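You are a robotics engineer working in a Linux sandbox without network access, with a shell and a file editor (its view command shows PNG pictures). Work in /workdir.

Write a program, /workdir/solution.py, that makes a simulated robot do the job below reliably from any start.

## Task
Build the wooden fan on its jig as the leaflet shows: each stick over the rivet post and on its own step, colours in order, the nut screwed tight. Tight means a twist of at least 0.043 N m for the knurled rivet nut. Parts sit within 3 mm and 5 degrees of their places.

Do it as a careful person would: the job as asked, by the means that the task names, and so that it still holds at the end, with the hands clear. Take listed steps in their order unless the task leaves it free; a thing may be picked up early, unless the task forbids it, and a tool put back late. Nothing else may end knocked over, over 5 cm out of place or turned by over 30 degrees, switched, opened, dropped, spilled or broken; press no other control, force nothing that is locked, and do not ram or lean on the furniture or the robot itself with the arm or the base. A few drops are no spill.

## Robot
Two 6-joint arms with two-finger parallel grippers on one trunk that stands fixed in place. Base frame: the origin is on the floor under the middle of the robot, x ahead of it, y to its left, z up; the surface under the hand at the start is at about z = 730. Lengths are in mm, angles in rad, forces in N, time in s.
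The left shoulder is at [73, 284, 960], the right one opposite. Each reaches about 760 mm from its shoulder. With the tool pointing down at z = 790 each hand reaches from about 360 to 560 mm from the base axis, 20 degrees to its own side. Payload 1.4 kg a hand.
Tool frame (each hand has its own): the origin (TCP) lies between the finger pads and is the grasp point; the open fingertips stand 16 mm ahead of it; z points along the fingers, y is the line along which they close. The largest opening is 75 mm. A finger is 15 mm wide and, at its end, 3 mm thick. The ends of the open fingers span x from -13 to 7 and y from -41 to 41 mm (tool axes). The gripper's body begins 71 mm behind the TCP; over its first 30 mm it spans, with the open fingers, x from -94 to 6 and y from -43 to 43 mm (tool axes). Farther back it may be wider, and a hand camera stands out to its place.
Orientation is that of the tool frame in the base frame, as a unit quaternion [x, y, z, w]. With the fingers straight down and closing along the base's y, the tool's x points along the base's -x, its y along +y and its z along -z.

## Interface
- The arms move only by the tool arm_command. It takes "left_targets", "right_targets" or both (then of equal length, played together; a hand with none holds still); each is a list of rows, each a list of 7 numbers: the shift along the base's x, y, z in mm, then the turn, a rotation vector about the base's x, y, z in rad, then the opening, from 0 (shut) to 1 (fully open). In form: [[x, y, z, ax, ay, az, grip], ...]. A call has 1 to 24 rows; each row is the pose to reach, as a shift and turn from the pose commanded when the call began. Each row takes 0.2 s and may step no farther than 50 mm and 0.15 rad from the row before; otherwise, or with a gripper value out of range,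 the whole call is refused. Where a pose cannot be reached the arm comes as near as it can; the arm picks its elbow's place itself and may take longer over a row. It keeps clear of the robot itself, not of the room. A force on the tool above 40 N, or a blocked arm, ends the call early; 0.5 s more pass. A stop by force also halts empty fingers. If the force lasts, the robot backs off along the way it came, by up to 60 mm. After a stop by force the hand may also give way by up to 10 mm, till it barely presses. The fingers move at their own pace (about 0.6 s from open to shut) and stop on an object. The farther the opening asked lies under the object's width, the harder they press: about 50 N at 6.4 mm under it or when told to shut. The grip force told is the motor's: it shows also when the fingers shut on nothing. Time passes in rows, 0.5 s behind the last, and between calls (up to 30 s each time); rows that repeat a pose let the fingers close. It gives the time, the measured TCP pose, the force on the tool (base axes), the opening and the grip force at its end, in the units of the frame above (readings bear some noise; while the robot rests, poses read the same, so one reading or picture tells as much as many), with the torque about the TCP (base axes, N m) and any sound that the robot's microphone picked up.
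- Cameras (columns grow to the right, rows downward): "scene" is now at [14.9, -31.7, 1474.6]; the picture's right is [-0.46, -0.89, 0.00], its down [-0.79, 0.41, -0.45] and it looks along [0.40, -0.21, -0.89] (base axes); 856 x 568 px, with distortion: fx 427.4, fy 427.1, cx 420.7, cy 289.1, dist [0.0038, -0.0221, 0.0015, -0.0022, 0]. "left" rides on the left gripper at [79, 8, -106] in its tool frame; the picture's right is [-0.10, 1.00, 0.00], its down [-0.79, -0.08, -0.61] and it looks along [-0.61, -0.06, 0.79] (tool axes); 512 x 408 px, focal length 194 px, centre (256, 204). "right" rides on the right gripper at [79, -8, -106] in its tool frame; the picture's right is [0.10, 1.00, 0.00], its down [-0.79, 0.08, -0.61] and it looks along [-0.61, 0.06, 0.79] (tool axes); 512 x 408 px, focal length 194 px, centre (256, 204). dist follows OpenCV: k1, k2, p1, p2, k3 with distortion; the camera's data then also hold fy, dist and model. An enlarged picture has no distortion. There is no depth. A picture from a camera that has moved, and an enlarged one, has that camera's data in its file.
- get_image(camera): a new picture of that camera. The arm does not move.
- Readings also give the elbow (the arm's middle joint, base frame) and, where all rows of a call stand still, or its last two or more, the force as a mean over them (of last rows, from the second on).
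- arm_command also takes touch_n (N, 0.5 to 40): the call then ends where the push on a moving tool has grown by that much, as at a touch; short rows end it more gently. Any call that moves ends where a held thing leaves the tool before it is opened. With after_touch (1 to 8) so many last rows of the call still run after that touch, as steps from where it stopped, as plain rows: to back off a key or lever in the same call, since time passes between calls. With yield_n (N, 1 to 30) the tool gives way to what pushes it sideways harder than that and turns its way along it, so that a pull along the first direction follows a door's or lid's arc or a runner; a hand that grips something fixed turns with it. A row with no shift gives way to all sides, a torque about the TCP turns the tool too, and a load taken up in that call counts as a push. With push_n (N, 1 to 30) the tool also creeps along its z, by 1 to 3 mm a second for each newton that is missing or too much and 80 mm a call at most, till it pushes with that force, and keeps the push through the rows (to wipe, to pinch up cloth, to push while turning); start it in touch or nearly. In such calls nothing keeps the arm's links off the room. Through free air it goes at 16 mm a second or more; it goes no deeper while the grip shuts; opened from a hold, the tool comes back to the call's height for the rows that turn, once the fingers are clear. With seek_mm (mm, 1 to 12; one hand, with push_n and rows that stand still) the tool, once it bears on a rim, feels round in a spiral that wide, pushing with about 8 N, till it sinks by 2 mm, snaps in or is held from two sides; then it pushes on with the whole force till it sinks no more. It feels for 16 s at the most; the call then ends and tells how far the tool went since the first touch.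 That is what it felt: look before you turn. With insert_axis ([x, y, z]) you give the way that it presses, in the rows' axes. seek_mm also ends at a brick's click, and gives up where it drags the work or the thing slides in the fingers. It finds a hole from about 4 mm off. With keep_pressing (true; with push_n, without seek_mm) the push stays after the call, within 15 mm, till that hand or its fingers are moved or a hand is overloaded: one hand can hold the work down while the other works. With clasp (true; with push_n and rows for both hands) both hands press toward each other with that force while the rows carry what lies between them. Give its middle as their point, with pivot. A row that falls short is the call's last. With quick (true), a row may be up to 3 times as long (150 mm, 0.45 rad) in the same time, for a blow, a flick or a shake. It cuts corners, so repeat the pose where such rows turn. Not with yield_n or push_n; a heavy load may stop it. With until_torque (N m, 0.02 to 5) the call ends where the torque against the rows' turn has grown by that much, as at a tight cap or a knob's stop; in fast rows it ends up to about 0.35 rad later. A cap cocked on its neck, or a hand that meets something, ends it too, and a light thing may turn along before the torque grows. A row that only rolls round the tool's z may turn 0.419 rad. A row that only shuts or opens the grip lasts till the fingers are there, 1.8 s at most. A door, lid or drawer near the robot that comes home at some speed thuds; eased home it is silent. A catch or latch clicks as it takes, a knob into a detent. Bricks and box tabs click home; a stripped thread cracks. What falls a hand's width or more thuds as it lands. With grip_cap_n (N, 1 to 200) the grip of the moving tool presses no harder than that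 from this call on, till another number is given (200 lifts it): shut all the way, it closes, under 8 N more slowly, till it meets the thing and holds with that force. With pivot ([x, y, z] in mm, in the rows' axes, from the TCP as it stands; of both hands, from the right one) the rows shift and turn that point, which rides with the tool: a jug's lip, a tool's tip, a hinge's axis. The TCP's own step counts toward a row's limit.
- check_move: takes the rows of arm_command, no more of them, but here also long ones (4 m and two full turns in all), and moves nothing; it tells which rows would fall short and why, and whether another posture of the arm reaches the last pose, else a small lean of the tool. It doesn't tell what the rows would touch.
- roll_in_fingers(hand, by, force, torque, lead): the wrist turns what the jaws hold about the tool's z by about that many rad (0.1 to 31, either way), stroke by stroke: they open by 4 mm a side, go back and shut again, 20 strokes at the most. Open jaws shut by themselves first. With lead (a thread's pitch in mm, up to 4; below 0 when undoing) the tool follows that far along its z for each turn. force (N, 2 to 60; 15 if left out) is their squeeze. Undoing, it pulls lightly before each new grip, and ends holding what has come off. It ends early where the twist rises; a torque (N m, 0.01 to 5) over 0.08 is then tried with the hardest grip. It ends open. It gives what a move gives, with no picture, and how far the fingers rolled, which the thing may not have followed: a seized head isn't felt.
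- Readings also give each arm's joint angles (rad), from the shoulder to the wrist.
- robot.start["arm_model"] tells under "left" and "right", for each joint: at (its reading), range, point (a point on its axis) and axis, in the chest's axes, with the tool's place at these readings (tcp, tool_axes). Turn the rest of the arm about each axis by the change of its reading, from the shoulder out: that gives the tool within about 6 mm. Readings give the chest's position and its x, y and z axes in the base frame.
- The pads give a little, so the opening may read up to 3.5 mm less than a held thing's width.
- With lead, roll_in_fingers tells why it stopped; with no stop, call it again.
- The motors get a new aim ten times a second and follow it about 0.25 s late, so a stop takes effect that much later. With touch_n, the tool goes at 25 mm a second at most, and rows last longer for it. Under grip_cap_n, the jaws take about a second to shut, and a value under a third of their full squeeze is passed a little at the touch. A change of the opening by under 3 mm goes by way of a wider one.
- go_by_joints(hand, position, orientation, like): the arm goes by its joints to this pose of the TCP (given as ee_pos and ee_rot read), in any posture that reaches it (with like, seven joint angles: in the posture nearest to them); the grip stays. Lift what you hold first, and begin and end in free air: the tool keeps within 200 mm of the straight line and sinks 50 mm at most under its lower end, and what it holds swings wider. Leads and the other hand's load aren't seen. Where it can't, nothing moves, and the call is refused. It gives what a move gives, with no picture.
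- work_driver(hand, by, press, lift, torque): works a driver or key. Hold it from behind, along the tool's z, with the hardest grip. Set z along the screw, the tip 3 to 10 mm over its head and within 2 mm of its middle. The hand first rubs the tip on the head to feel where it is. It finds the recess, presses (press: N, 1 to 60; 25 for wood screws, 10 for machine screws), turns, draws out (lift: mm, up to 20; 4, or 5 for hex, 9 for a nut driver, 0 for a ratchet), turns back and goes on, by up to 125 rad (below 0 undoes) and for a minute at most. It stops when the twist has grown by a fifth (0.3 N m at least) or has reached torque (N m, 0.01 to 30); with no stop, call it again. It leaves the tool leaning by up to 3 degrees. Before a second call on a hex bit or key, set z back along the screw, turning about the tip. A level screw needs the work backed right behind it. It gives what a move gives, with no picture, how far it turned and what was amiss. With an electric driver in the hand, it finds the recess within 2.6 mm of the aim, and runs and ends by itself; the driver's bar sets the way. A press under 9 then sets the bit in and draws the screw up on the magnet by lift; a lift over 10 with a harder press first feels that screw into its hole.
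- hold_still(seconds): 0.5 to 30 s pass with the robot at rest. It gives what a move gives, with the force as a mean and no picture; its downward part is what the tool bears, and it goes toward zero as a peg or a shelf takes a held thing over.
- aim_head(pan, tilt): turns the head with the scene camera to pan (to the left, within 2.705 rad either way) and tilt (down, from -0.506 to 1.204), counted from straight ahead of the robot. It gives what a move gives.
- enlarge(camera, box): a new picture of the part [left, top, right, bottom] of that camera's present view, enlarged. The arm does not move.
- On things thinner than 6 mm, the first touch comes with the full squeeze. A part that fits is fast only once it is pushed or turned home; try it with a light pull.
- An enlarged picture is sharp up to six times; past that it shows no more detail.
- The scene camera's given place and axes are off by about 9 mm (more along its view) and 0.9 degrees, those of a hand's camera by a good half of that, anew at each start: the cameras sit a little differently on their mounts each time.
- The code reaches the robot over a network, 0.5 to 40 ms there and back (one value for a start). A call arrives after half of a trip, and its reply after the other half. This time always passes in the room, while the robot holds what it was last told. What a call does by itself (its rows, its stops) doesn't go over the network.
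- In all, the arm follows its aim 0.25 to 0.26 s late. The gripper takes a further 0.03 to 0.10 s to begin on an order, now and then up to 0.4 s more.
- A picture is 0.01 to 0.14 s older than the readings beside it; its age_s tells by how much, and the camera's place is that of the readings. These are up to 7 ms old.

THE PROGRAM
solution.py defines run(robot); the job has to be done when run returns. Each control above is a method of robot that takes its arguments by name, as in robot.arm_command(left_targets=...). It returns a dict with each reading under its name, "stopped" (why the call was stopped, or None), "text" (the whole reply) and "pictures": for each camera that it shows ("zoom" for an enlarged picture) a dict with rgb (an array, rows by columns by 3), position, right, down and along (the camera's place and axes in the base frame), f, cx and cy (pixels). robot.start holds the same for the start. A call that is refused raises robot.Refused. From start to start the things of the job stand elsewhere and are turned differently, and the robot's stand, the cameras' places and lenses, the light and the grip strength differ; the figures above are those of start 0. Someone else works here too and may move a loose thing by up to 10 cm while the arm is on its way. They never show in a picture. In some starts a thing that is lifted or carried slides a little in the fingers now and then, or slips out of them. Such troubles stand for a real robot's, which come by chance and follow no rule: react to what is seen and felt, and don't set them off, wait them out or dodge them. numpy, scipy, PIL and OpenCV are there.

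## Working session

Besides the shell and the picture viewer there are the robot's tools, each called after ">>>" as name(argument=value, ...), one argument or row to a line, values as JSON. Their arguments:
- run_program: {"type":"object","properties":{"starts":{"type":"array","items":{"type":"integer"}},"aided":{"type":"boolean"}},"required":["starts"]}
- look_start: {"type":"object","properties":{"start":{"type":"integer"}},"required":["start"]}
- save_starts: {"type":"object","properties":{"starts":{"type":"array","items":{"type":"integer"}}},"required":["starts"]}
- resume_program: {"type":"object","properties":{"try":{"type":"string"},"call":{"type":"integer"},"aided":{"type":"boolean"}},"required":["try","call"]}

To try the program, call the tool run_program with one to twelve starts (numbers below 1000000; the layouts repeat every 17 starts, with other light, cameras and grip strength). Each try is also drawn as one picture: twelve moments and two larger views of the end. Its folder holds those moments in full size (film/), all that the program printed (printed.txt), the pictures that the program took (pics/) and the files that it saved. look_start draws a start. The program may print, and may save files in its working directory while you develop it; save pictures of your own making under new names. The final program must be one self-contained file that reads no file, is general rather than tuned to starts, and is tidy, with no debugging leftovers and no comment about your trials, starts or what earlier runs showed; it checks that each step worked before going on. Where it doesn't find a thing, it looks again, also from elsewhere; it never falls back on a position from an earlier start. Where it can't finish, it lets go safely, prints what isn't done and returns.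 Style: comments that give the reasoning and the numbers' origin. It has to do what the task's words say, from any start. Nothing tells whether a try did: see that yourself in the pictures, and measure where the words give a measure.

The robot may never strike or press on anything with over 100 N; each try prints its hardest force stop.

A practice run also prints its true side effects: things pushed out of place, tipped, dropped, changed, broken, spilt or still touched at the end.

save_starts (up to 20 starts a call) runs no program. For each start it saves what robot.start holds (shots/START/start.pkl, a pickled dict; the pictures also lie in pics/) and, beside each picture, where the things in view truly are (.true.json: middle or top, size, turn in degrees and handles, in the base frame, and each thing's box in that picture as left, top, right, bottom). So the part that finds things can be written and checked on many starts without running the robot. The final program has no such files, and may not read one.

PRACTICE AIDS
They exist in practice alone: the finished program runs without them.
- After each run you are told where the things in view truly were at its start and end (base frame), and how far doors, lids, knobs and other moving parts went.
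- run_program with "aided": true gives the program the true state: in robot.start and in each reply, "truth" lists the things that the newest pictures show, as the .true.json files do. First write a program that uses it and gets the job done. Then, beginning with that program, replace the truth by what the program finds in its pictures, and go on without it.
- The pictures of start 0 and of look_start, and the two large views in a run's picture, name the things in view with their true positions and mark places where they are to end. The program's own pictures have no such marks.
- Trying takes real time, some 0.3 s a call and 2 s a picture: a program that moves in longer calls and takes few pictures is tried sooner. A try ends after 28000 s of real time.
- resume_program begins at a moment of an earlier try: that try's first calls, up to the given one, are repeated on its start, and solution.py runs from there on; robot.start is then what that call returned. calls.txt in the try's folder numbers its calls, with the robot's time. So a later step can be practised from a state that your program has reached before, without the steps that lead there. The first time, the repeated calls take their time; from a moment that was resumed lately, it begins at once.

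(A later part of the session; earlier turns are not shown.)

```bash
cd /workdir && wc -l src/*
```

```text
   69 src/00_head.py
  131 src/10_shapes.py
  162 src/20_vision.py
  223 src/30_arm.py
   76 src/35_kinds.py
  115 src/40_world.py
  118 src/45_search.py
  156 src/50_plan.py
  246 src/55_eyes.py
  271 src/60_hands.py
  267 src/70_job.py
 1834 total
```

```bash
cd /workdir && cat src/00_head* src/10_shapes* src/20_vision*
```

```text
"""Builds the wooden fan on its jig: post, washer, twelve sticks, washer, nut."""
import cv2
import numpy as np
from scipy.linalg import block_diag
from scipy.spatial.transform import Rotation

# ------------------------------------------------------------------------------------------
# Poses: 4 x 4 matrices, in mm and rad. A "step" is a shift followed by a rotation vector.
# ------------------------------------------------------------------------------------------

X, Y, Z = np.eye(3)
DEGREE = np.pi / 180


def turn(vector):
    return cv2.Rodrigues(np.asarray(vector, float))[0]


def pose(place=(0, 0, 0), rotation=np.eye(3)):
    matrix = np.eye(4)
    matrix[:3, :3], matrix[:3, 3] = rotation, place
    return matrix


def level(place=(0, 0, 0), yaw=0.0):
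    return pose(place, turn(yaw * Z))


def raised(start, height):
    return pose(height * Z) @ start


def inverse(matrix):
    return pose(-matrix[:3, 3] @ matrix[:3, :3], matrix[:3, :3].T)


def apply(matrix, points):
    return np.asarray(points, float) @ matrix[:3, :3].T + matrix[:3, 3]


def yaw_of(matrix):
    return np.arctan2(matrix[1, 0], matrix[0, 0])


def stepped(start, step):
    return pose(start[:3, 3] + step[:3], turn(step[3:]) @ start[:3, :3])


def step_between(start, end):
    rotation = Rotation.from_matrix(end[:3, :3] @ start[:3, :3].T)
    return np.r_[end[:3, 3] - start[:3, 3], rotation.as_rotvec()]


def length(vectors):
    return np.linalg.norm(vectors, axis=-1)


def unit(vectors):
    return vectors / np.maximum(length(vectors), 1e-9)[..., None]


def doubt(across, upward, tilt, yaw):
    """Covariance of a step, from standard deviations in mm and degrees."""
    return np.diag(np.r_[across, across, upward, np.array([tilt, tilt, yaw]) * DEGREE] ** 2)


class Trouble(Exception):
    """A step did not work out; the text says what was seen or felt."""


# ------------------------------------------------------------------------------------------
# Shapes. The sizes were measured in enlarged pictures of the hand cameras.
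# ------------------------------------------------------------------------------------------

def ring(radius, z, x=0.0, y=0.0, corners=24):
    angles = np.arange(corners) * 2 * np.pi / corners
    return np.c_[x + radius * np.cos(angles), y + radius * np.sin(angles), np.full(corners, z)]


def rectangle(x0, x1, half_width, z):
    return np.array([[x0, -half_width, z], [x1, -half_width, z],
                     [x1, half_width, z], [x0, half_width, z]], float)


def slab(top, thickness):
    return np.vstack([top, top - thickness * Z])


def spun(profile, x=0.0, y=0.0, corners=24):
    """The corners of a round body, from (radius, z) pairs."""
    return np.vstack([ring(radius, z, x, y, corners) for radius, z in profile])


def along(outline, spacing):
    """Evenly spaced rows of (point, direction) along a closed outline."""
    sides = np.roll(outline, -1, axis=0) - outline
    lengths = length(sides)
    ends = np.cumsum(lengths)
    count = max(4, int(ends[-1] / spacing))
    at = (np.arange(count) + 0.5) * ends[-1] / count
    side = np.searchsorted(ends, at)
    share = 1 - (ends[side] - at) / lengths[side]
    return np.c_[outline[side] + share[:, None] * sides[side], unit(sides[side])]


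def contour(corners, eye):
    """The corners of a convex body that form its outline as seen from the eye."""
    rays = corners - eye
    ahead = unit(rays.mean(axis=0))
    across = np.linalg.svd(ahead[None])[2][1:]
    flat = rays @ across.T / (rays @ ahead)[:, None]
    return corners[cv2.convexHull(flat.astype(np.float32), returnPoints=False)[:, 0]]


class Shape:
    """What a thing looks like: sharp edges, and convex bodies whose outline depends on the view.

    bulk lists the convex bodies that hide what lies behind the thing. play is how far a real
    edge may lie off the drawn one.
    """

    def __init__(self, lines=(), bodies=(), bulk=(), spacing=1.0, play=0.2):
        self.lines, self.bodies, self.spacing = list(lines), list(bodies), spacing
        self.bulk, self.play = list(bulk) or self.bodies, play

    def edges(self, eye):
        return np.vstack(self.lines + [along(contour(body, eye), self.spacing) for body in self.bodies])


# The jig: origin in the middle of the socket, on the plate's top; x along the fan's middle.
TABLE = 730.0
PLATE = TABLE + 12
STEP_ANGLES = (5.5 - np.arange(12)) * 12.5 * DEGREE
STEP_HEIGHTS = np.r_[3.9, 7.5 + 2.2 * np.arange(11)]
PLATE_TOP = rectangle(-27.15, 182.7, 165, 0)
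PLATE_MIDDLE = PLATE_TOP.mean(axis=0)
SOCKET_DEPTH = 8.0
RAILS, STICK_LEVEL = 747.8, 750.0  # the underside and the top of a stick on its rack
STEPS = [slab(rectangle(127, 147, 15, height + 9), height + 9) for height in STEP_HEIGHTS]  # with their pins
RACK = slab(rectangle(-20, 181, 77, -10), 10)  # the piece of a rack's board under and beside a stick


def jig_shape():
    lines = [along(PLATE_TOP, 5), along(rectangle(-8.23, 8.23, 8.23, 0), 1.5)]
    for angle, height in zip(STEP_ANGLES, STEP_HEIGHTS):
        lines.append(along(apply(level(yaw=angle), rectangle(129, 146.8, 9.57, height)), 4.6))
    return Shape(lines, bulk=[slab(PLATE_TOP, PLATE - TABLE)])


# A stick: origin in the middle of its hole, on its top face; x toward the tip.
STICK_SIDE = np.array([(-9, 2.9), (-5.9, 7), (0, 8), (8.5, 6.95), (35, 5.55), (155, 11.1),
                       (164.7, 8.4), (169.6, 2.9)])
DIAMOND_PITCH = 12.6
DIAMONDS = 76.1 + DIAMOND_PITCH * np.arange(7)
HOLE = 3.25


def stick_shape(thickness):
    side = np.c_[STICK_SIDE, np.zeros(len(STICK_SIDE))]
    outline = np.vstack([side * [1, -1, 1], side[::-1]])
    lines = [along(outline, 2), along(ring(HOLE, 0), 0.8)]
    for x, half_width in zip(DIAMONDS, np.linspace(2.9, 5.9, 7)):
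        lines.append(along(np.array([[x - 4.7, 0, 0], [x, -half_width, 0],
                                     [x + 4.7, 0, 0], [x, half_width, 0]]), 2.5))
    return Shape(lines, bulk=[slab(outline, thickness)])


# The post: origin under its square foot. The washer: in the middle of its top face.
# The nut: in the middle of the rim between its fluted side and its dome.
POST_HEIGHT, FOOT_HEIGHT, WASHER_HEIGHT, NUT_HEIGHT = 51.6, 7.6, 3.8, 10.0
FOOT_TOP = rectangle(-7.62, 7.62, 7.62, FOOT_HEIGHT)
SHAFT = spun([(2.77, FOOT_HEIGHT), (2.77, POST_HEIGHT - 2.8), (1.5, POST_HEIGHT)])
POST = Shape(bodies=[slab(FOOT_TOP, FOOT_HEIGHT), SHAFT], spacing=0.8)
SUNK_POST = Shape([along(FOOT_TOP, 0.8)], [SHAFT], spacing=0.8)
WASHER = Shape([along(ring(3.4, 0), 0.8)], [spun([(8.12, -0.4), (8.12, -3.0)])], spacing=0.8)
NUT = Shape([along(ring(9.23, 0), 0.5)], [spun([(0, 4), (9.23, 0), (9.23, -NUT_HEIGHT)])], spacing=0.8)

# The gripper, in tool axes. A finger's flat end lies 16 mm ahead of the TCP; from there its
# back slopes away and it grows thicker.
TIP, TIP_BACK, TIP_FRONT = 16.0, -5.8, 6.3
PALM = np.array([[x, y, z] for x in (-94, 7) for y in (-62, 62) for z in (-62, -100)], float)


def fingers(width, z, inner, outer):
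    """Both fingers from their ends back to z, where they span inner to outer beyond the opening."""
    return [np.array([[x, side * (width / 2 + y), at]
                      for at, faces in ((TIP, (0, 2.8)), (z, (inner, outer)))
                      for x in (TIP_FRONT, TIP_BACK - 0.9 * (TIP - at)) for y in faces])
            for side in (-1, 1)]


def gripper_bulk(width):
    return fingers(width, -14, 0.6, 8.3) + fingers(width, -62, 3, 27) + [PALM]


def end_of(bodies, z, eye):
    """The outline of bodies beyond this z, as seen from the eye."""
    edges = Shape(bodies=bodies, spacing=0.6).edges(eye)
    return Shape([edges[edges[:, 2] > z]])


# ------------------------------------------------------------------------------------------
# Seeing: a shape's edges are drawn into a picture and moved until they lie on real edges.
# ------------------------------------------------------------------------------------------

class Picture:
    def __init__(self, data):
        self.rgb = data["rgb"].astype(np.float32)
        self.focal = data["f"]
        self.centre = np.array([data["cx"], data["cy"]]) - 0.5  # given from the pixel's corner
        # The root evens out the grain between dark and bright parts.
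        self.tone = cv2.GaussianBlur(np.sqrt(self.rgb), (0, 0), 0.8)


def sample(image, pixels):
    flat = pixels.reshape(len(pixels), -1, 2).astype(np.float32)
    values = cv2.remap(image, flat, None, cv2.INTER_LINEAR, borderMode=cv2.BORDER_REPLICATE)
    return values.reshape(pixels.shape[:-1] + image.shape[2:])


class View:
    """A picture, the camera's pose, and the parts of it that no known body hides."""

    def __init__(self, picture, camera, bodies=(), margin=1.5):
        self.picture, self.camera, self.eye = picture, camera, camera[:3, 3]
        self.free = np.zeros(picture.rgb.shape[:2], np.uint8)
        self.free[3:-3, 3:-3] = 1
        for body in bodies:
            outline = cv2.convexHull(np.clip(self.project(body), -9000, 9000).astype(np.int32))
            rim = 2 * margin * self.scale(body).min() + 2
            cv2.fillConvexPoly(self.free, outline, 0)
            cv2.polylines(self.free, [outline], True, 0, int(min(rim, 100)))

    def scale(self, points):
        """Pixels for a millimetre at these points."""
        return self.picture.focal / np.maximum((points - self.eye) @ self.camera[:3, 2], 10)

    def project(self, points):
        across = (points - self.eye) @ self.camera[:3, :2]
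        return across * self.scale(points)[..., None] + self.picture.centre

    def cell(self, pixels):
        """The row and column of each pixel; what lies outside falls on the hidden border."""
        rows, columns = self.free.shape
        return (np.clip(pixels[..., 1] + 0.5, 0, rows - 1).astype(int),
                np.clip(pixels[..., 0] + 0.5, 0, columns - 1).astype(int))

    def sees(self, points):
        return self.free[self.cell(self.project(points))] > 0

    def colour(self, points):
        return sample(self.picture.rgb, self.project(points))

    def on_plane(self, pixels, z):
        """Where the rays through these pixels meet a level plane."""
        across = (np.asarray(pixels) - self.picture.centre) / self.picture.focal
        rays = across @ self.camera[:3, :2].T + self.camera[:3, 2]
        return self.eye + rays * ((z - self.eye[2]) / np.minimum(rays[..., 2:], -1e-3))

    def draw(self, shape, place):
        """A shape's edge points, their pixels, and the edges' normals in the picture."""
        edges = shape.edges(apply(inverse(place), self.eye))
        points = apply(place, edges[:, :3])
        pixels = self.project(points)
        ahead = unit(self.project(points + 0.1 * edges[:, 3:] @ place[:3, :3].T) - pixels)
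        return points, pixels, ahead[:, ::-1] * [1, -1]


def match_edges(view, shape, place, reach):
    """Looks across each drawn edge, up to reach mm, for the strongest near change of colour.

    Gives for each visible edge point: how far off the change lies (mm), whether it is a clear
    one, the size of a pixel there (mm), and how a step of the shape moves the edge toward it.
    """
    points, pixels, normals = view.draw(shape, place)
    seen = view.free[view.cell(pixels)] > 0
    if not seen.any():
        return np.zeros((0, 9))
    points, pixels, normals = points[seen], pixels[seen], normals[seen]
    scale = view.scale(points)
    stride = np.maximum(reach * scale, 3.0) / 10
    offsets = stride[:, None] * np.arange(-11, 12)
    across = pixels[:, None] + offsets[..., None] * normals[:, None]
    half = np.maximum(stride, 1.0)[:, None, None] * normals[:, None]
    sideways = half[..., ::-1] * [1, -1]
    change = length(sum(sample(view.picture.tone, across + k * sideways + half)
                        - sample(view.picture.tone, across + k * sideways - half)
                        for k in (-1, 0, 1))) / 3
    before, middle, after = change[:, :-2], change[:, 1:-1], change[:, 2:]
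    peaks = np.minimum(middle, 2.5) * (middle >= before) * (middle >= after)
    peaks *= view.free[view.cell(across[:, 1:-1])]
    best = np.argmax(peaks * np.exp(-0.5 * (np.arange(-10, 11) / 8) ** 2), axis=1)
    row = np.arange(len(best))
    before, middle, after = before[row, best], middle[row, best], after[row, best]
    fine = np.clip(0.5 * (before - after) / np.minimum(before - 2 * middle + after, -1e-6), -1, 1)
    off = (best - 10 + fine) * stride / scale
    slant = ((pixels - view.picture.centre) * normals).sum(axis=1) / view.picture.focal
    push = np.c_[normals, -slant] @ view.camera[:3, :3].T
    return np.c_[off, peaks[row, best] > 0.3, 1 / scale, push, np.cross(points - place[:3, 3], push)]


class Fit:
    """The step that lays a shape on its edges, weighed against the doubt in its pose.

    quality is the share of its visible edge points that then lie on a real edge, and doubt is
    what doubt remains.
    """

    def __init__(self, views, shape, place, prior, reach, step=np.zeros(6)):
        stiffness = np.linalg.inv(prior)
        for span in [*np.geomspace(reach, shape.play + 0.3, 5), shape.play + 0.3]:
            rows = np.vstack([match_edges(view, shape, stepped(place, step), span) for view in views])
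            off, clear, pixel, moves = rows[:, 0], rows[:, 1], rows[:, 2], rows[:, 3:]
            noise = np.maximum(0.15 + 0.4 * pixel, span / 4)
            # Neighbouring points share their errors, so all together count as 60 at most.
            trust = clear * min(1.0, 60 / max(len(rows), 1)) / noise ** 2
            for _ in range(4):
                weighed = moves.T * (trust / (1 + (off / noise) ** 2))
                certainty = weighed @ moves + stiffness
                change = np.linalg.solve(certainty, weighed @ off - stiffness @ step)
                step, off = step + change, off - moves @ change
        self.step, self.pose, self.doubt = step, stepped(place, step), np.linalg.inv(certainty)
        self.shape, self.count = shape, len(rows)
        self.quality = np.sum(clear * (np.abs(off) < shape.play + 0.7 * pixel)) / max(len(rows), 20)


def scan(view, shape, place, radius, yaws, keep):
    """Slides and turns a shape over its plane; gives the steps to where it lies best on edges."""
    grid = max(0.7, radius / 18)
    line = np.arange(-radius, radius + grid / 2, grid)
    shifts = np.array([[x, y, 0] for x in line for y in line], np.float32)
    drawn = [view.draw(shape, stepped(place, np.r_[0, 0, 0, 0, 0, yaw])) for yaw in yaws]
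    reached = np.vstack([points for points, _, _ in drawn]) + radius * rectangle(-1, 1, 1, 0)[:, None]
    window = tuple(slice(max(at.min() - 20, 0), at.max() + 20) for at in view.cell(view.project(reached)))
    blur = max(1.0, 0.5 * grid * view.scale(place[:3, 3]))
    soft = cv2.GaussianBlur(view.picture.tone[window], (0, 0), blur)
    down, right = (np.float32(blur) * slope for slope in np.gradient(soft, axis=(0, 1)))
    tensor = np.zeros(view.picture.tone.shape, np.float32)
    tensor[window] = np.dstack([(a * b).sum(axis=2) * view.free[window]
                                for a, b in ((right, right), (right, down), (down, down))])
    steps, scores = [], []
    for yaw, (points, _, normals) in zip(yaws, drawn):
        some = slice(None, None, len(points) // 150 + 1)
        (u, v), points = normals[some].T, points[some]
        found = tensor[view.cell(view.project(points + shifts[:, None]))]
        crosswise = np.abs((found * np.c_[u * u, 2 * u * v, v * v]).sum(axis=2))
        lengthwise = np.abs(found[..., 0] + found[..., 2] - crosswise)
        # Change along an edge speaks against it; the cap keeps one glaring edge from winning.
        scores.append(np.clip(np.sqrt(crosswise) - np.sqrt(lengthwise), -0.2, 0.6).mean(axis=1))
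        steps.append(np.c_[shifts, np.zeros((len(shifts), 2)), np.full(len(shifts), yaw)])
    steps, scores, best = np.vstack(steps), np.concatenate(scores), []
    for _ in range(keep):
        best.append(steps[np.argmax(scores)])
        scores[length(steps[:, :2] - best[-1][:2]) < 3 * grid] = -1
    return best, grid


def best_fit(views, shape, place, prior, radius, yaws=(0.0,), keep=3, lift=0.0):
    """The best of the fits that start from the likeliest places within radius, at this lift."""
    steps, grid = scan(views[0], shape, raised(place, lift), radius, yaws, keep)
    fits = [Fit(views, shape, place, prior, max(1.5, 2 * grid), step + lift * np.eye(6)[2]) for step in steps]
    return max(fits, key=lambda fit: fit.quality)
```

```bash
cd /workdir && cat src/30_arm* src/35_kinds* 
```

```text
# ------------------------------------------------------------------------------------------
# An arm. Its links are those of robot.start["arm_model"].
# ------------------------------------------------------------------------------------------

SHOULDER_OUT, UPPER_ARM, FOREARM, WRIST_LINK = 20.0, 264.0, 252.2, 74.0
DOWN = pose(rotation=np.diag([-1.0, 1.0, -1.0]))
WRIST = np.array([-44.0, 0.0, -166.35])  # where the last two axes cross, in tool axes
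# Swing, shoulder, elbow (0 is straight), wrist pitch, wrist roll, spin: offset and axis of each.
CHAIN = [(0 * Z, Z), (SHOULDER_OUT * X, Y), (UPPER_ARM * Z, Y), (FOREARM * Z, Y),
         (-WRIST_LINK * Z, X), (0 * Z, Z)]
LOWEST = np.array([-2.5, -1.5, 0.12, -4.4, -1.5, -2.04])
HIGHEST = np.array([2.5, 2.0, 2.8, -1.38, 1.5, 2.04])
FRICTION = np.array([5.0, 22.0, 10.0, 9.5, 11.0, 9.0]) * 1e-3  # how far a moving joint trails
OPENING = 75.0


def hand(place, yaw=0.0, pitch=0.0, roll=0.0):
    """A tool pose, fingers down. Yaw is where the camera faces; pitch leans the fingers that way."""
    return pose(place, turn(yaw * Z) @ turn(-pitch * Y) @ turn(roll * X)) @ DOWN


class Arm:
    """Moves by true poses: the joints' offsets and what they leave over are learnt from pictures."""

    def __init__(self, robot, side):
        self.robot, self.side = robot, side
        self.sign = 1 if side == "left" else -1
        self.base = np.array([60.0, 300.0 * self.sign, 960.0])
        # Errors: those of the joints, a lasting step of the wrist, and one that holds for this posture.
        self.offsets, self.shift, self.leftover = np.zeros((3, 6))
        self.landings = np.zeros((0, 2, 6))  # of each: the joints, and how far they trailed
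        self.led = np.zeros(6)  # by how much the command led the joints in the last of them
        self.opening, self.held, self.other, self.calibrated = OPENING, None, None, False
        self.rest = hand(self.base + [200, 0, 30])
        self.room = 0.0  # how far outward of the shoulder the room is known to be free
        self.shunned = []  # the tool poses that have led to a setback
        self.read(robot.start)
        self.sent, self.seen_at = self.forward(self.joints), self.joints
        data = robot.start["pictures"][side]
        axes = Rotation.from_matrix(np.array([data["right"], data["down"], data["along"]]).T)
        self.mount = inverse(self.sent) @ pose(data["position"], axes.as_matrix())
        self.lens = Picture(data)

    def links(self, joints):
        frames = [pose(self.base)]
        for (offset, axis), angle in zip(CHAIN, joints):
            frames.append(frames[-1] @ pose(offset, turn(angle * axis)))
        return frames[1:]

    def forward(self, joints):
        return self.links(joints)[-1] @ DOWN @ pose(-WRIST)

    def solve(self, tools):
        """The joint angles for a tool pose, or for many; the elbow comes out straight if too far."""
        x, y, z = np.moveaxis(tools[..., :3, :3] @ WRIST + tools[..., :3, 3] - self.base, -1, 0)
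        swing = np.arctan2(y, x)
        east, north, upward = np.moveaxis((tools @ DOWN)[..., :3, :3], (-2, -1), (0, 1))
        outward = np.cos(swing) * east + np.sin(swing) * north
        sideways = np.cos(swing) * north - np.sin(swing) * east
        tilt = np.arctan2(outward[2], upward[2])
        out = np.hypot(x, y) - SHOULDER_OUT + WRIST_LINK * np.sin(tilt)
        up = z + WRIST_LINK * np.cos(tilt)
        cosine = (out ** 2 + up ** 2 - UPPER_ARM ** 2 - FOREARM ** 2) / (2 * UPPER_ARM * FOREARM)
        elbow = np.arccos(np.clip(cosine, -1, 1))
        shoulder = np.arctan2(out, up) - np.arctan2(FOREARM * np.sin(elbow),
                                                    UPPER_ARM + FOREARM * np.cos(elbow))
        return np.stack([swing, shoulder, elbow, tilt - shoulder - elbow,
                         -np.arcsin(np.clip(sideways[2], -1, 1)),
                         np.arctan2(sideways[0], sideways[1])], axis=-1)

    def joints_for(self, tool):
        """What the joints read when the tool truly has this pose."""
        wrist = stepped(tool @ pose(WRIST), -self.shift - self.leftover)
        return self.solve(wrist @ pose(-WRIST)) - self.offsets

    @property
    def place(self):
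        """The true pose of the tool."""
        wrist = self.forward(self.joints + self.offsets) @ pose(WRIST)
        return stepped(wrist, self.shift + self.leftover) @ pose(-WRIST)

    def leverage(self, point, joints=None):
        """The step that a point riding on the tool takes for a change of the three errors."""
        frames = self.links(self.joints + self.offsets if joints is None else joints)
        hinges = [(frame[:3, :3] @ axis, frame[:3, 3]) for frame, (_, axis) in zip(frames, CHAIN)]
        hinges += [(axis, frames[-1][:3, 3]) for axis in (X, Y, Z)]
        turns = np.array([np.r_[np.cross(axis, point - at), axis] for axis, at in hinges]).T
        return np.c_[turns[:, :6], np.tile(np.c_[np.eye(6, 3), turns[:, 6:]], 2)]

    def read(self, reply):
        position, orientation, angles, self.width, torque = (
            reply[f"{self.side}_{name}"] for name in ("ee_pos", "ee_rot", "joint angles", "grip_width", "torque"))
        self.reading = {"position": position, "orientation": orientation, "like": angles}
        self.joints = self.solve(pose(position, Rotation.from_quat(orientation).as_matrix()))
        self.twist = torque[2]

    def regain(self):
        """Rows count from the commanded pose, which no reading shows; this sets it anew."""
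        here = self.forward(self.joints)
        self.read(self.robot.go_by_joints(hand=self.side, **self.reading))
        self.sent = here

    def play(self, path, **options):
        """Runs through a list of joint angles, with more rows between those that lie far apart."""
        poses, last = [], self.solve(self.sent)
        for joints in np.clip(path, LOWEST, HIGHEST):
            gap = step_between(self.forward(last), self.forward(joints))
            rows = int(max(length(gap[:3]) / 40, length(gap[3:]) / 0.125)) + 1
            poses += [self.forward(last + (joints - last) * k / rows) for k in range(1, rows + 1)]
            last = joints
        for first in range(0, len(poses), 24):
            part = poses[first:first + 24]
            rows = [[*step_between(self.sent, row).tolist(), self.opening / OPENING] for row in part]
            reply = self.robot.arm_command(**{self.side + "_targets": rows}, **options)
            self.read(reply)
            self.sent = part[-1]
            if reply["stopped"] or "out of reach" in reply["text"]:
                self.sent = self.forward(self.joints)
                if "left the tool" not in reply["text"]:
                    self.shunned.append(self.forward(last + self.offsets))
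                raise Trouble(f"the {self.side} arm fell short: {reply['stopped'] or 'out of reach'}")

    def lead(self, joints):
        """How far the command has to lead moving joints. It varies with the arm and with its reach."""
        postures, trails = self.landings.transpose(1, 0, 2)
        weights = np.exp(-(length((postures - joints)[:, 1:4]) / 0.5) ** 2)
        return (2 * FRICTION + weights @ trails) / (2 + weights.sum())

    def line(self, start, end, stride):
        step = step_between(start, end)
        rows = int(length(step[:3]) / stride) + 1
        return np.array([self.joints_for(stepped(start, step * k / rows)) for k in range(rows + 1)])

    def move(self, tool, stride=15.0):
        """Goes straight to a pose near by, to within a few millimetres."""
        path = self.line(self.place, tool, stride)
        self.play(path[1:] + np.clip((path[-1] - path[0]) / FRICTION, -1, 1) * self.lead(path[-1]))

    def travel(self, tool, height):
        """Goes up to a height, across, and down to a pose."""
        start = self.place
        over = [raised(end, max(0.0, height - end[2, 3])) for end in (start, tool)]
        first, last = map(self.joints_for, over)
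        gap = step_between(*over)
        rows = int(max(length(gap[:3]) / 35, np.abs(last - first).max() / 0.11,
                       length(gap[3:]) / 0.11)) + 1
        path = list(self.line(start, over[0], 20)[1:])
        for share in np.arange(1, rows + 1) / rows:
            between = self.forward(first + share * (last - first))
            between[2, 3] = (1 - share) * self.forward(first)[2, 3] + share * self.forward(last)[2, 3]
            path.append(self.solve(clear_of_stand(between)))
        path += list(self.line(over[1], tool, 20)[1:])
        self.play(path + [path[-1] + np.sign(last - first) * self.lead(path[-1])])

    def settle(self, tool, rise=20.0):
        """Comes down on a pose to within a millimetre.

        Friction and play leave a joint anywhere within a band. So each joint is first drawn
        back, and then all move steadily one way, led by just what they trail.
        """
        path = self.line(raised(tool, rise), tool, 2.5)
        if np.any(path < LOWEST) or np.any(path > HIGHEST):
            raise Trouble(f"the {self.side} arm does not reach there")
        ways = np.where(path[-1] < path[0], -1, 1)
        ways[[0, 4, 5]] = 1  # these hardly turn on the way down
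        lead, back = ways * self.lead(path[-1]), path[0] - ways * (2 * FRICTION + 0.007)
        lift = self.line(self.place, raised(self.place, max(0.0, rise + tool[2, 3] - self.place[2, 3])), 15)
        self.play([*lift[1:], back, back, *(path + lead), path[-1] + lead])
        trails = ways * (path[-1] + lead - self.joints)
        if np.abs(trails - FRICTION).max() < 0.016:  # more than that is not friction: the hand touches
            self.landings = np.vstack([self.landings, [[self.joints, trails]]])
        if 2 < self.place[2, 3] - tool[2, 3] < 9:
            self.make_up(tool)
        self.led = self.solve(self.sent) - path[-1]

    def make_up(self, tool):
        """Adds to the command what the joints still lack, up to some 9 mm or 10 N."""
        lacking = np.clip(self.joints_for(tool) - self.joints, -0.02, 0.02)
        self.play(self.solve(self.sent) + np.outer([0.5, 1, 1], lacking))

    def sink(self, tool, stride=2.5):
        """Goes on down from where settle has left the joints."""
        path = self.line(self.place, tool, stride)
        self.play(np.vstack([path[1:], path[-1]]) + self.led)

    def swing(self, axis, grip, start, end):
        """Turns the hand about an upright axis, each joint led by its friction; gives the pose aimed at."""
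        tools = [axis @ level(yaw=yaw) @ grip for yaw in np.linspace(start, end, int(abs(end - start) / 0.11) + 2)]
        path = np.array([self.joints_for(tool) for tool in tools])
        path += np.clip(np.gradient(path, axis=0) / 0.002, -1, 1) * self.lead(path[len(path) // 2])
        self.play([*path[1:], path[-1], path[-1]])
        return tools[-1]

    def set_fingers(self, opening, squeeze=200):
        self.opening = float(opening)
        self.play([self.solve(self.sent)] * 2, grip_cap_n=squeeze)

    def photograph(self, points, margin=6.0):
        """An enlarged picture that holds these points with a margin in mm, as far as it can."""
        whole = View(self.lens, self.place @ self.mount)
        pixels, rim = whole.project(points), margin * whole.scale(points)[:, None]
        size = np.array(whole.free.shape[::-1])
        low = np.clip((pixels - rim).min(axis=0), 0, size)
        high = np.clip((pixels + rim).max(axis=0), 0, size)
        half = size / 2 * max(((high - low) / size).max(), 1 / 6)  # sharp up to six times
        middle = np.clip((low + high) / 2, half, size - half)
        box = [int(round(edge)) for edge in (*(middle - half), *(middle + half))]
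        return Picture(self.robot.enlarge(camera=self.side, box=box)["pictures"]["zoom"])

    def panorama(self):
        """The camera's view down to the palm, pieced together from four times enlarged tiles."""
        whole = self.robot.get_image(camera=self.side)["pictures"][self.side]["rgb"]
        high, wide = whole.shape[0] // 4, whole.shape[1] // 4
        tiles, rows = [], [[], [], []]
        for row, column in np.ndindex(3, 4):
            left, top = column * wide, row * high
            box = [left, top, left + wide, top + high]
            tiles.append(self.robot.enlarge(camera=self.side, box=box)["pictures"]["zoom"])
            # Each picture sets its own exposure.
            gain = whole[top:top + high, left:left + wide].mean() / tiles[-1]["rgb"].mean()
            rows[row].append(gain * tiles[-1]["rgb"])
        return Picture({**tiles[0], "rgb": np.vstack([np.hstack(row) for row in rows])})


# ------------------------------------------------------------------------------------------
# The kinds of parts, and how each is held.
# ------------------------------------------------------------------------------------------

# Ways to take a part: an extra cost, a shift along its x, then the hand's yaw, pitch and roll in
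# degrees. Leaning the hand buys reach. Turned round on a stick, it sees the hole only between its
# fingers. The shift is for a stick that has fallen across something.
ROUND_WAYS = [(0, 0, yaw, pitch, 0) for yaw in range(0, 360, 15) for pitch in range(-32, 33, 8)]
LYING_WAYS = [(0, 0, yaw, pitch, 0) for yaw in (0, 180) for pitch in range(-32, 25, 8)]
STICK_WAYS = [(yaw / 25 + abs(shift) / 5, shift, yaw, pitch, roll) for yaw in (0, 180) for pitch in range(-8, 25, 8)
              for shift, roll in [(-22, 0), (24, 0), *((0, roll) for roll in range(-15, 16, 5))]]


class Kind:
    """A kind of part; lengths are in its own axes.

    bottom: the z of its underside. at, middle: the x and z where the pads bear. width: how wide
    it is there. ends: how low the fingertips go. folds: in how many turns about z it fits its place.
    """

    def __init__(self, shape, bottom, width=0.0, at=0.0, middle=0.0, ends=0.0, folds=1, ways=ROUND_WAYS):
        self.shape, self.bottom, self.width, self.folds = shape, bottom, width, folds
        self.at, self.middle, self.ends = at, middle, ends
        self.corners, self.patch = np.vstack(shape.bulk), ring(5.7, 0)  # patch: points that show its colour
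        extra, self.shifts, _, pitches, self.rolls = np.array(ways).T
        self.costs = extra + (pitches / 11) ** 2 + (self.rolls / 7) ** 2
        self.grips = np.array([pose(shift * X) @ self.grip(*np.radians(angles)) for _, shift, *angles in ways])

    def grip(self, yaw, pitch, roll):
        """The tool's pose in the part's axes."""
        end_width, slope = TIP_FRONT - TIP_BACK, np.tan(max(pitch, 1e-3))
        # A leaning finger meets the part only near the front corner of its end.
        depth = self.middle - self.ends
        behind = (min(depth / slope, end_width) - depth * slope) / 2
        corner = [-behind, 0, self.ends + end_width * np.sin(max(-pitch, 0))]
        return (level(self.at * X, yaw) @ pose(self.middle * Z, turn(roll * X)) @ pose(-self.middle * Z)
                @ hand(corner, 0, pitch) @ pose([-TIP_FRONT, 0, -TIP]))


class Toppled(Kind):
    """A part that has fallen over by an angle and lies along x, its origin on the floor under its middle.

    The hand can't lean far enough to stand it up fully, so it is set down with some lean left
    (degrees), from which it rights itself. at is the z of the upright part where the pads bear.
    slopes are the angles (degrees) at which it may lie, with one end on something higher.
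    """

    def __init__(self, upright, angle, lean, at, ends, slopes=(0,)):
        fall = pose(rotation=turn(angle * DEGREE * Y))
        middle = np.mean([body.mean(axis=0) for body in upright.shape.bodies], axis=0)
        fall[:3, 3] = -apply(fall, middle)[0], 0, -apply(fall, upright.corners)[:, 2].min()
        shape = Shape(bodies=[apply(fall, body) for body in upright.shape.bodies], spacing=0.8)
        x, _, z = apply(fall, at * Z)
        super().__init__(shape, 0.0, upright.width, x, z, ends, ways=LYING_WAYS)
        self.patch = np.vstack([(body + body.mean(axis=0)) / 2 for body in shape.bodies])
        back = pose(rotation=turn((lean - angle) * DEGREE * Y))
        corners = apply(back, self.corners)
        self.upright, self.stood = upright, pose(-corners[np.argmin(corners[:, 2])] * (X + Z)) @ back
        self.fall, self.slopes = fall, [pose(rotation=turn(slope * DEGREE * Y)) for slope in slopes]


def stick_kind(thickness):
    # Held at its narrow waist, the fingers stay clear of the rack's rail and near the hole.
    return Kind(stick_shape(thickness), -thickness, 11.0, 35.0, -thickness / 2, -thickness - 2.5, ways=STICK_WAYS)


JIG_KIND = Kind(jig_shape(), TABLE - PLATE)
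STICK_KIND, GUARD_KIND = stick_kind(2.2), stick_kind(3.6)
POST_KIND = Kind(POST, 0.0, 5.8, 0.0, POST_HEIGHT - 12, POST_HEIGHT - 20, folds=4)
WASHER_KIND = Kind(WASHER, -WASHER_HEIGHT, 16.0, 0.0, -1.9, -WASHER_HEIGHT - 1, folds=24)
NUT_KIND = Kind(NUT, -NUT_HEIGHT, 18.5, 0.0, -3.0, 2.5 - NUT_HEIGHT, folds=24)
# By its centre of mass the post rights itself from 29 degrees, the nut from 58.
TOPPLED = {"post": Toppled(POST_KIND, 96.7, 12, 38.0, -2.5, (0, 12, -15)), "nut": Toppled(NUT_KIND, 90, 35, -4.0, 3.0)}
```

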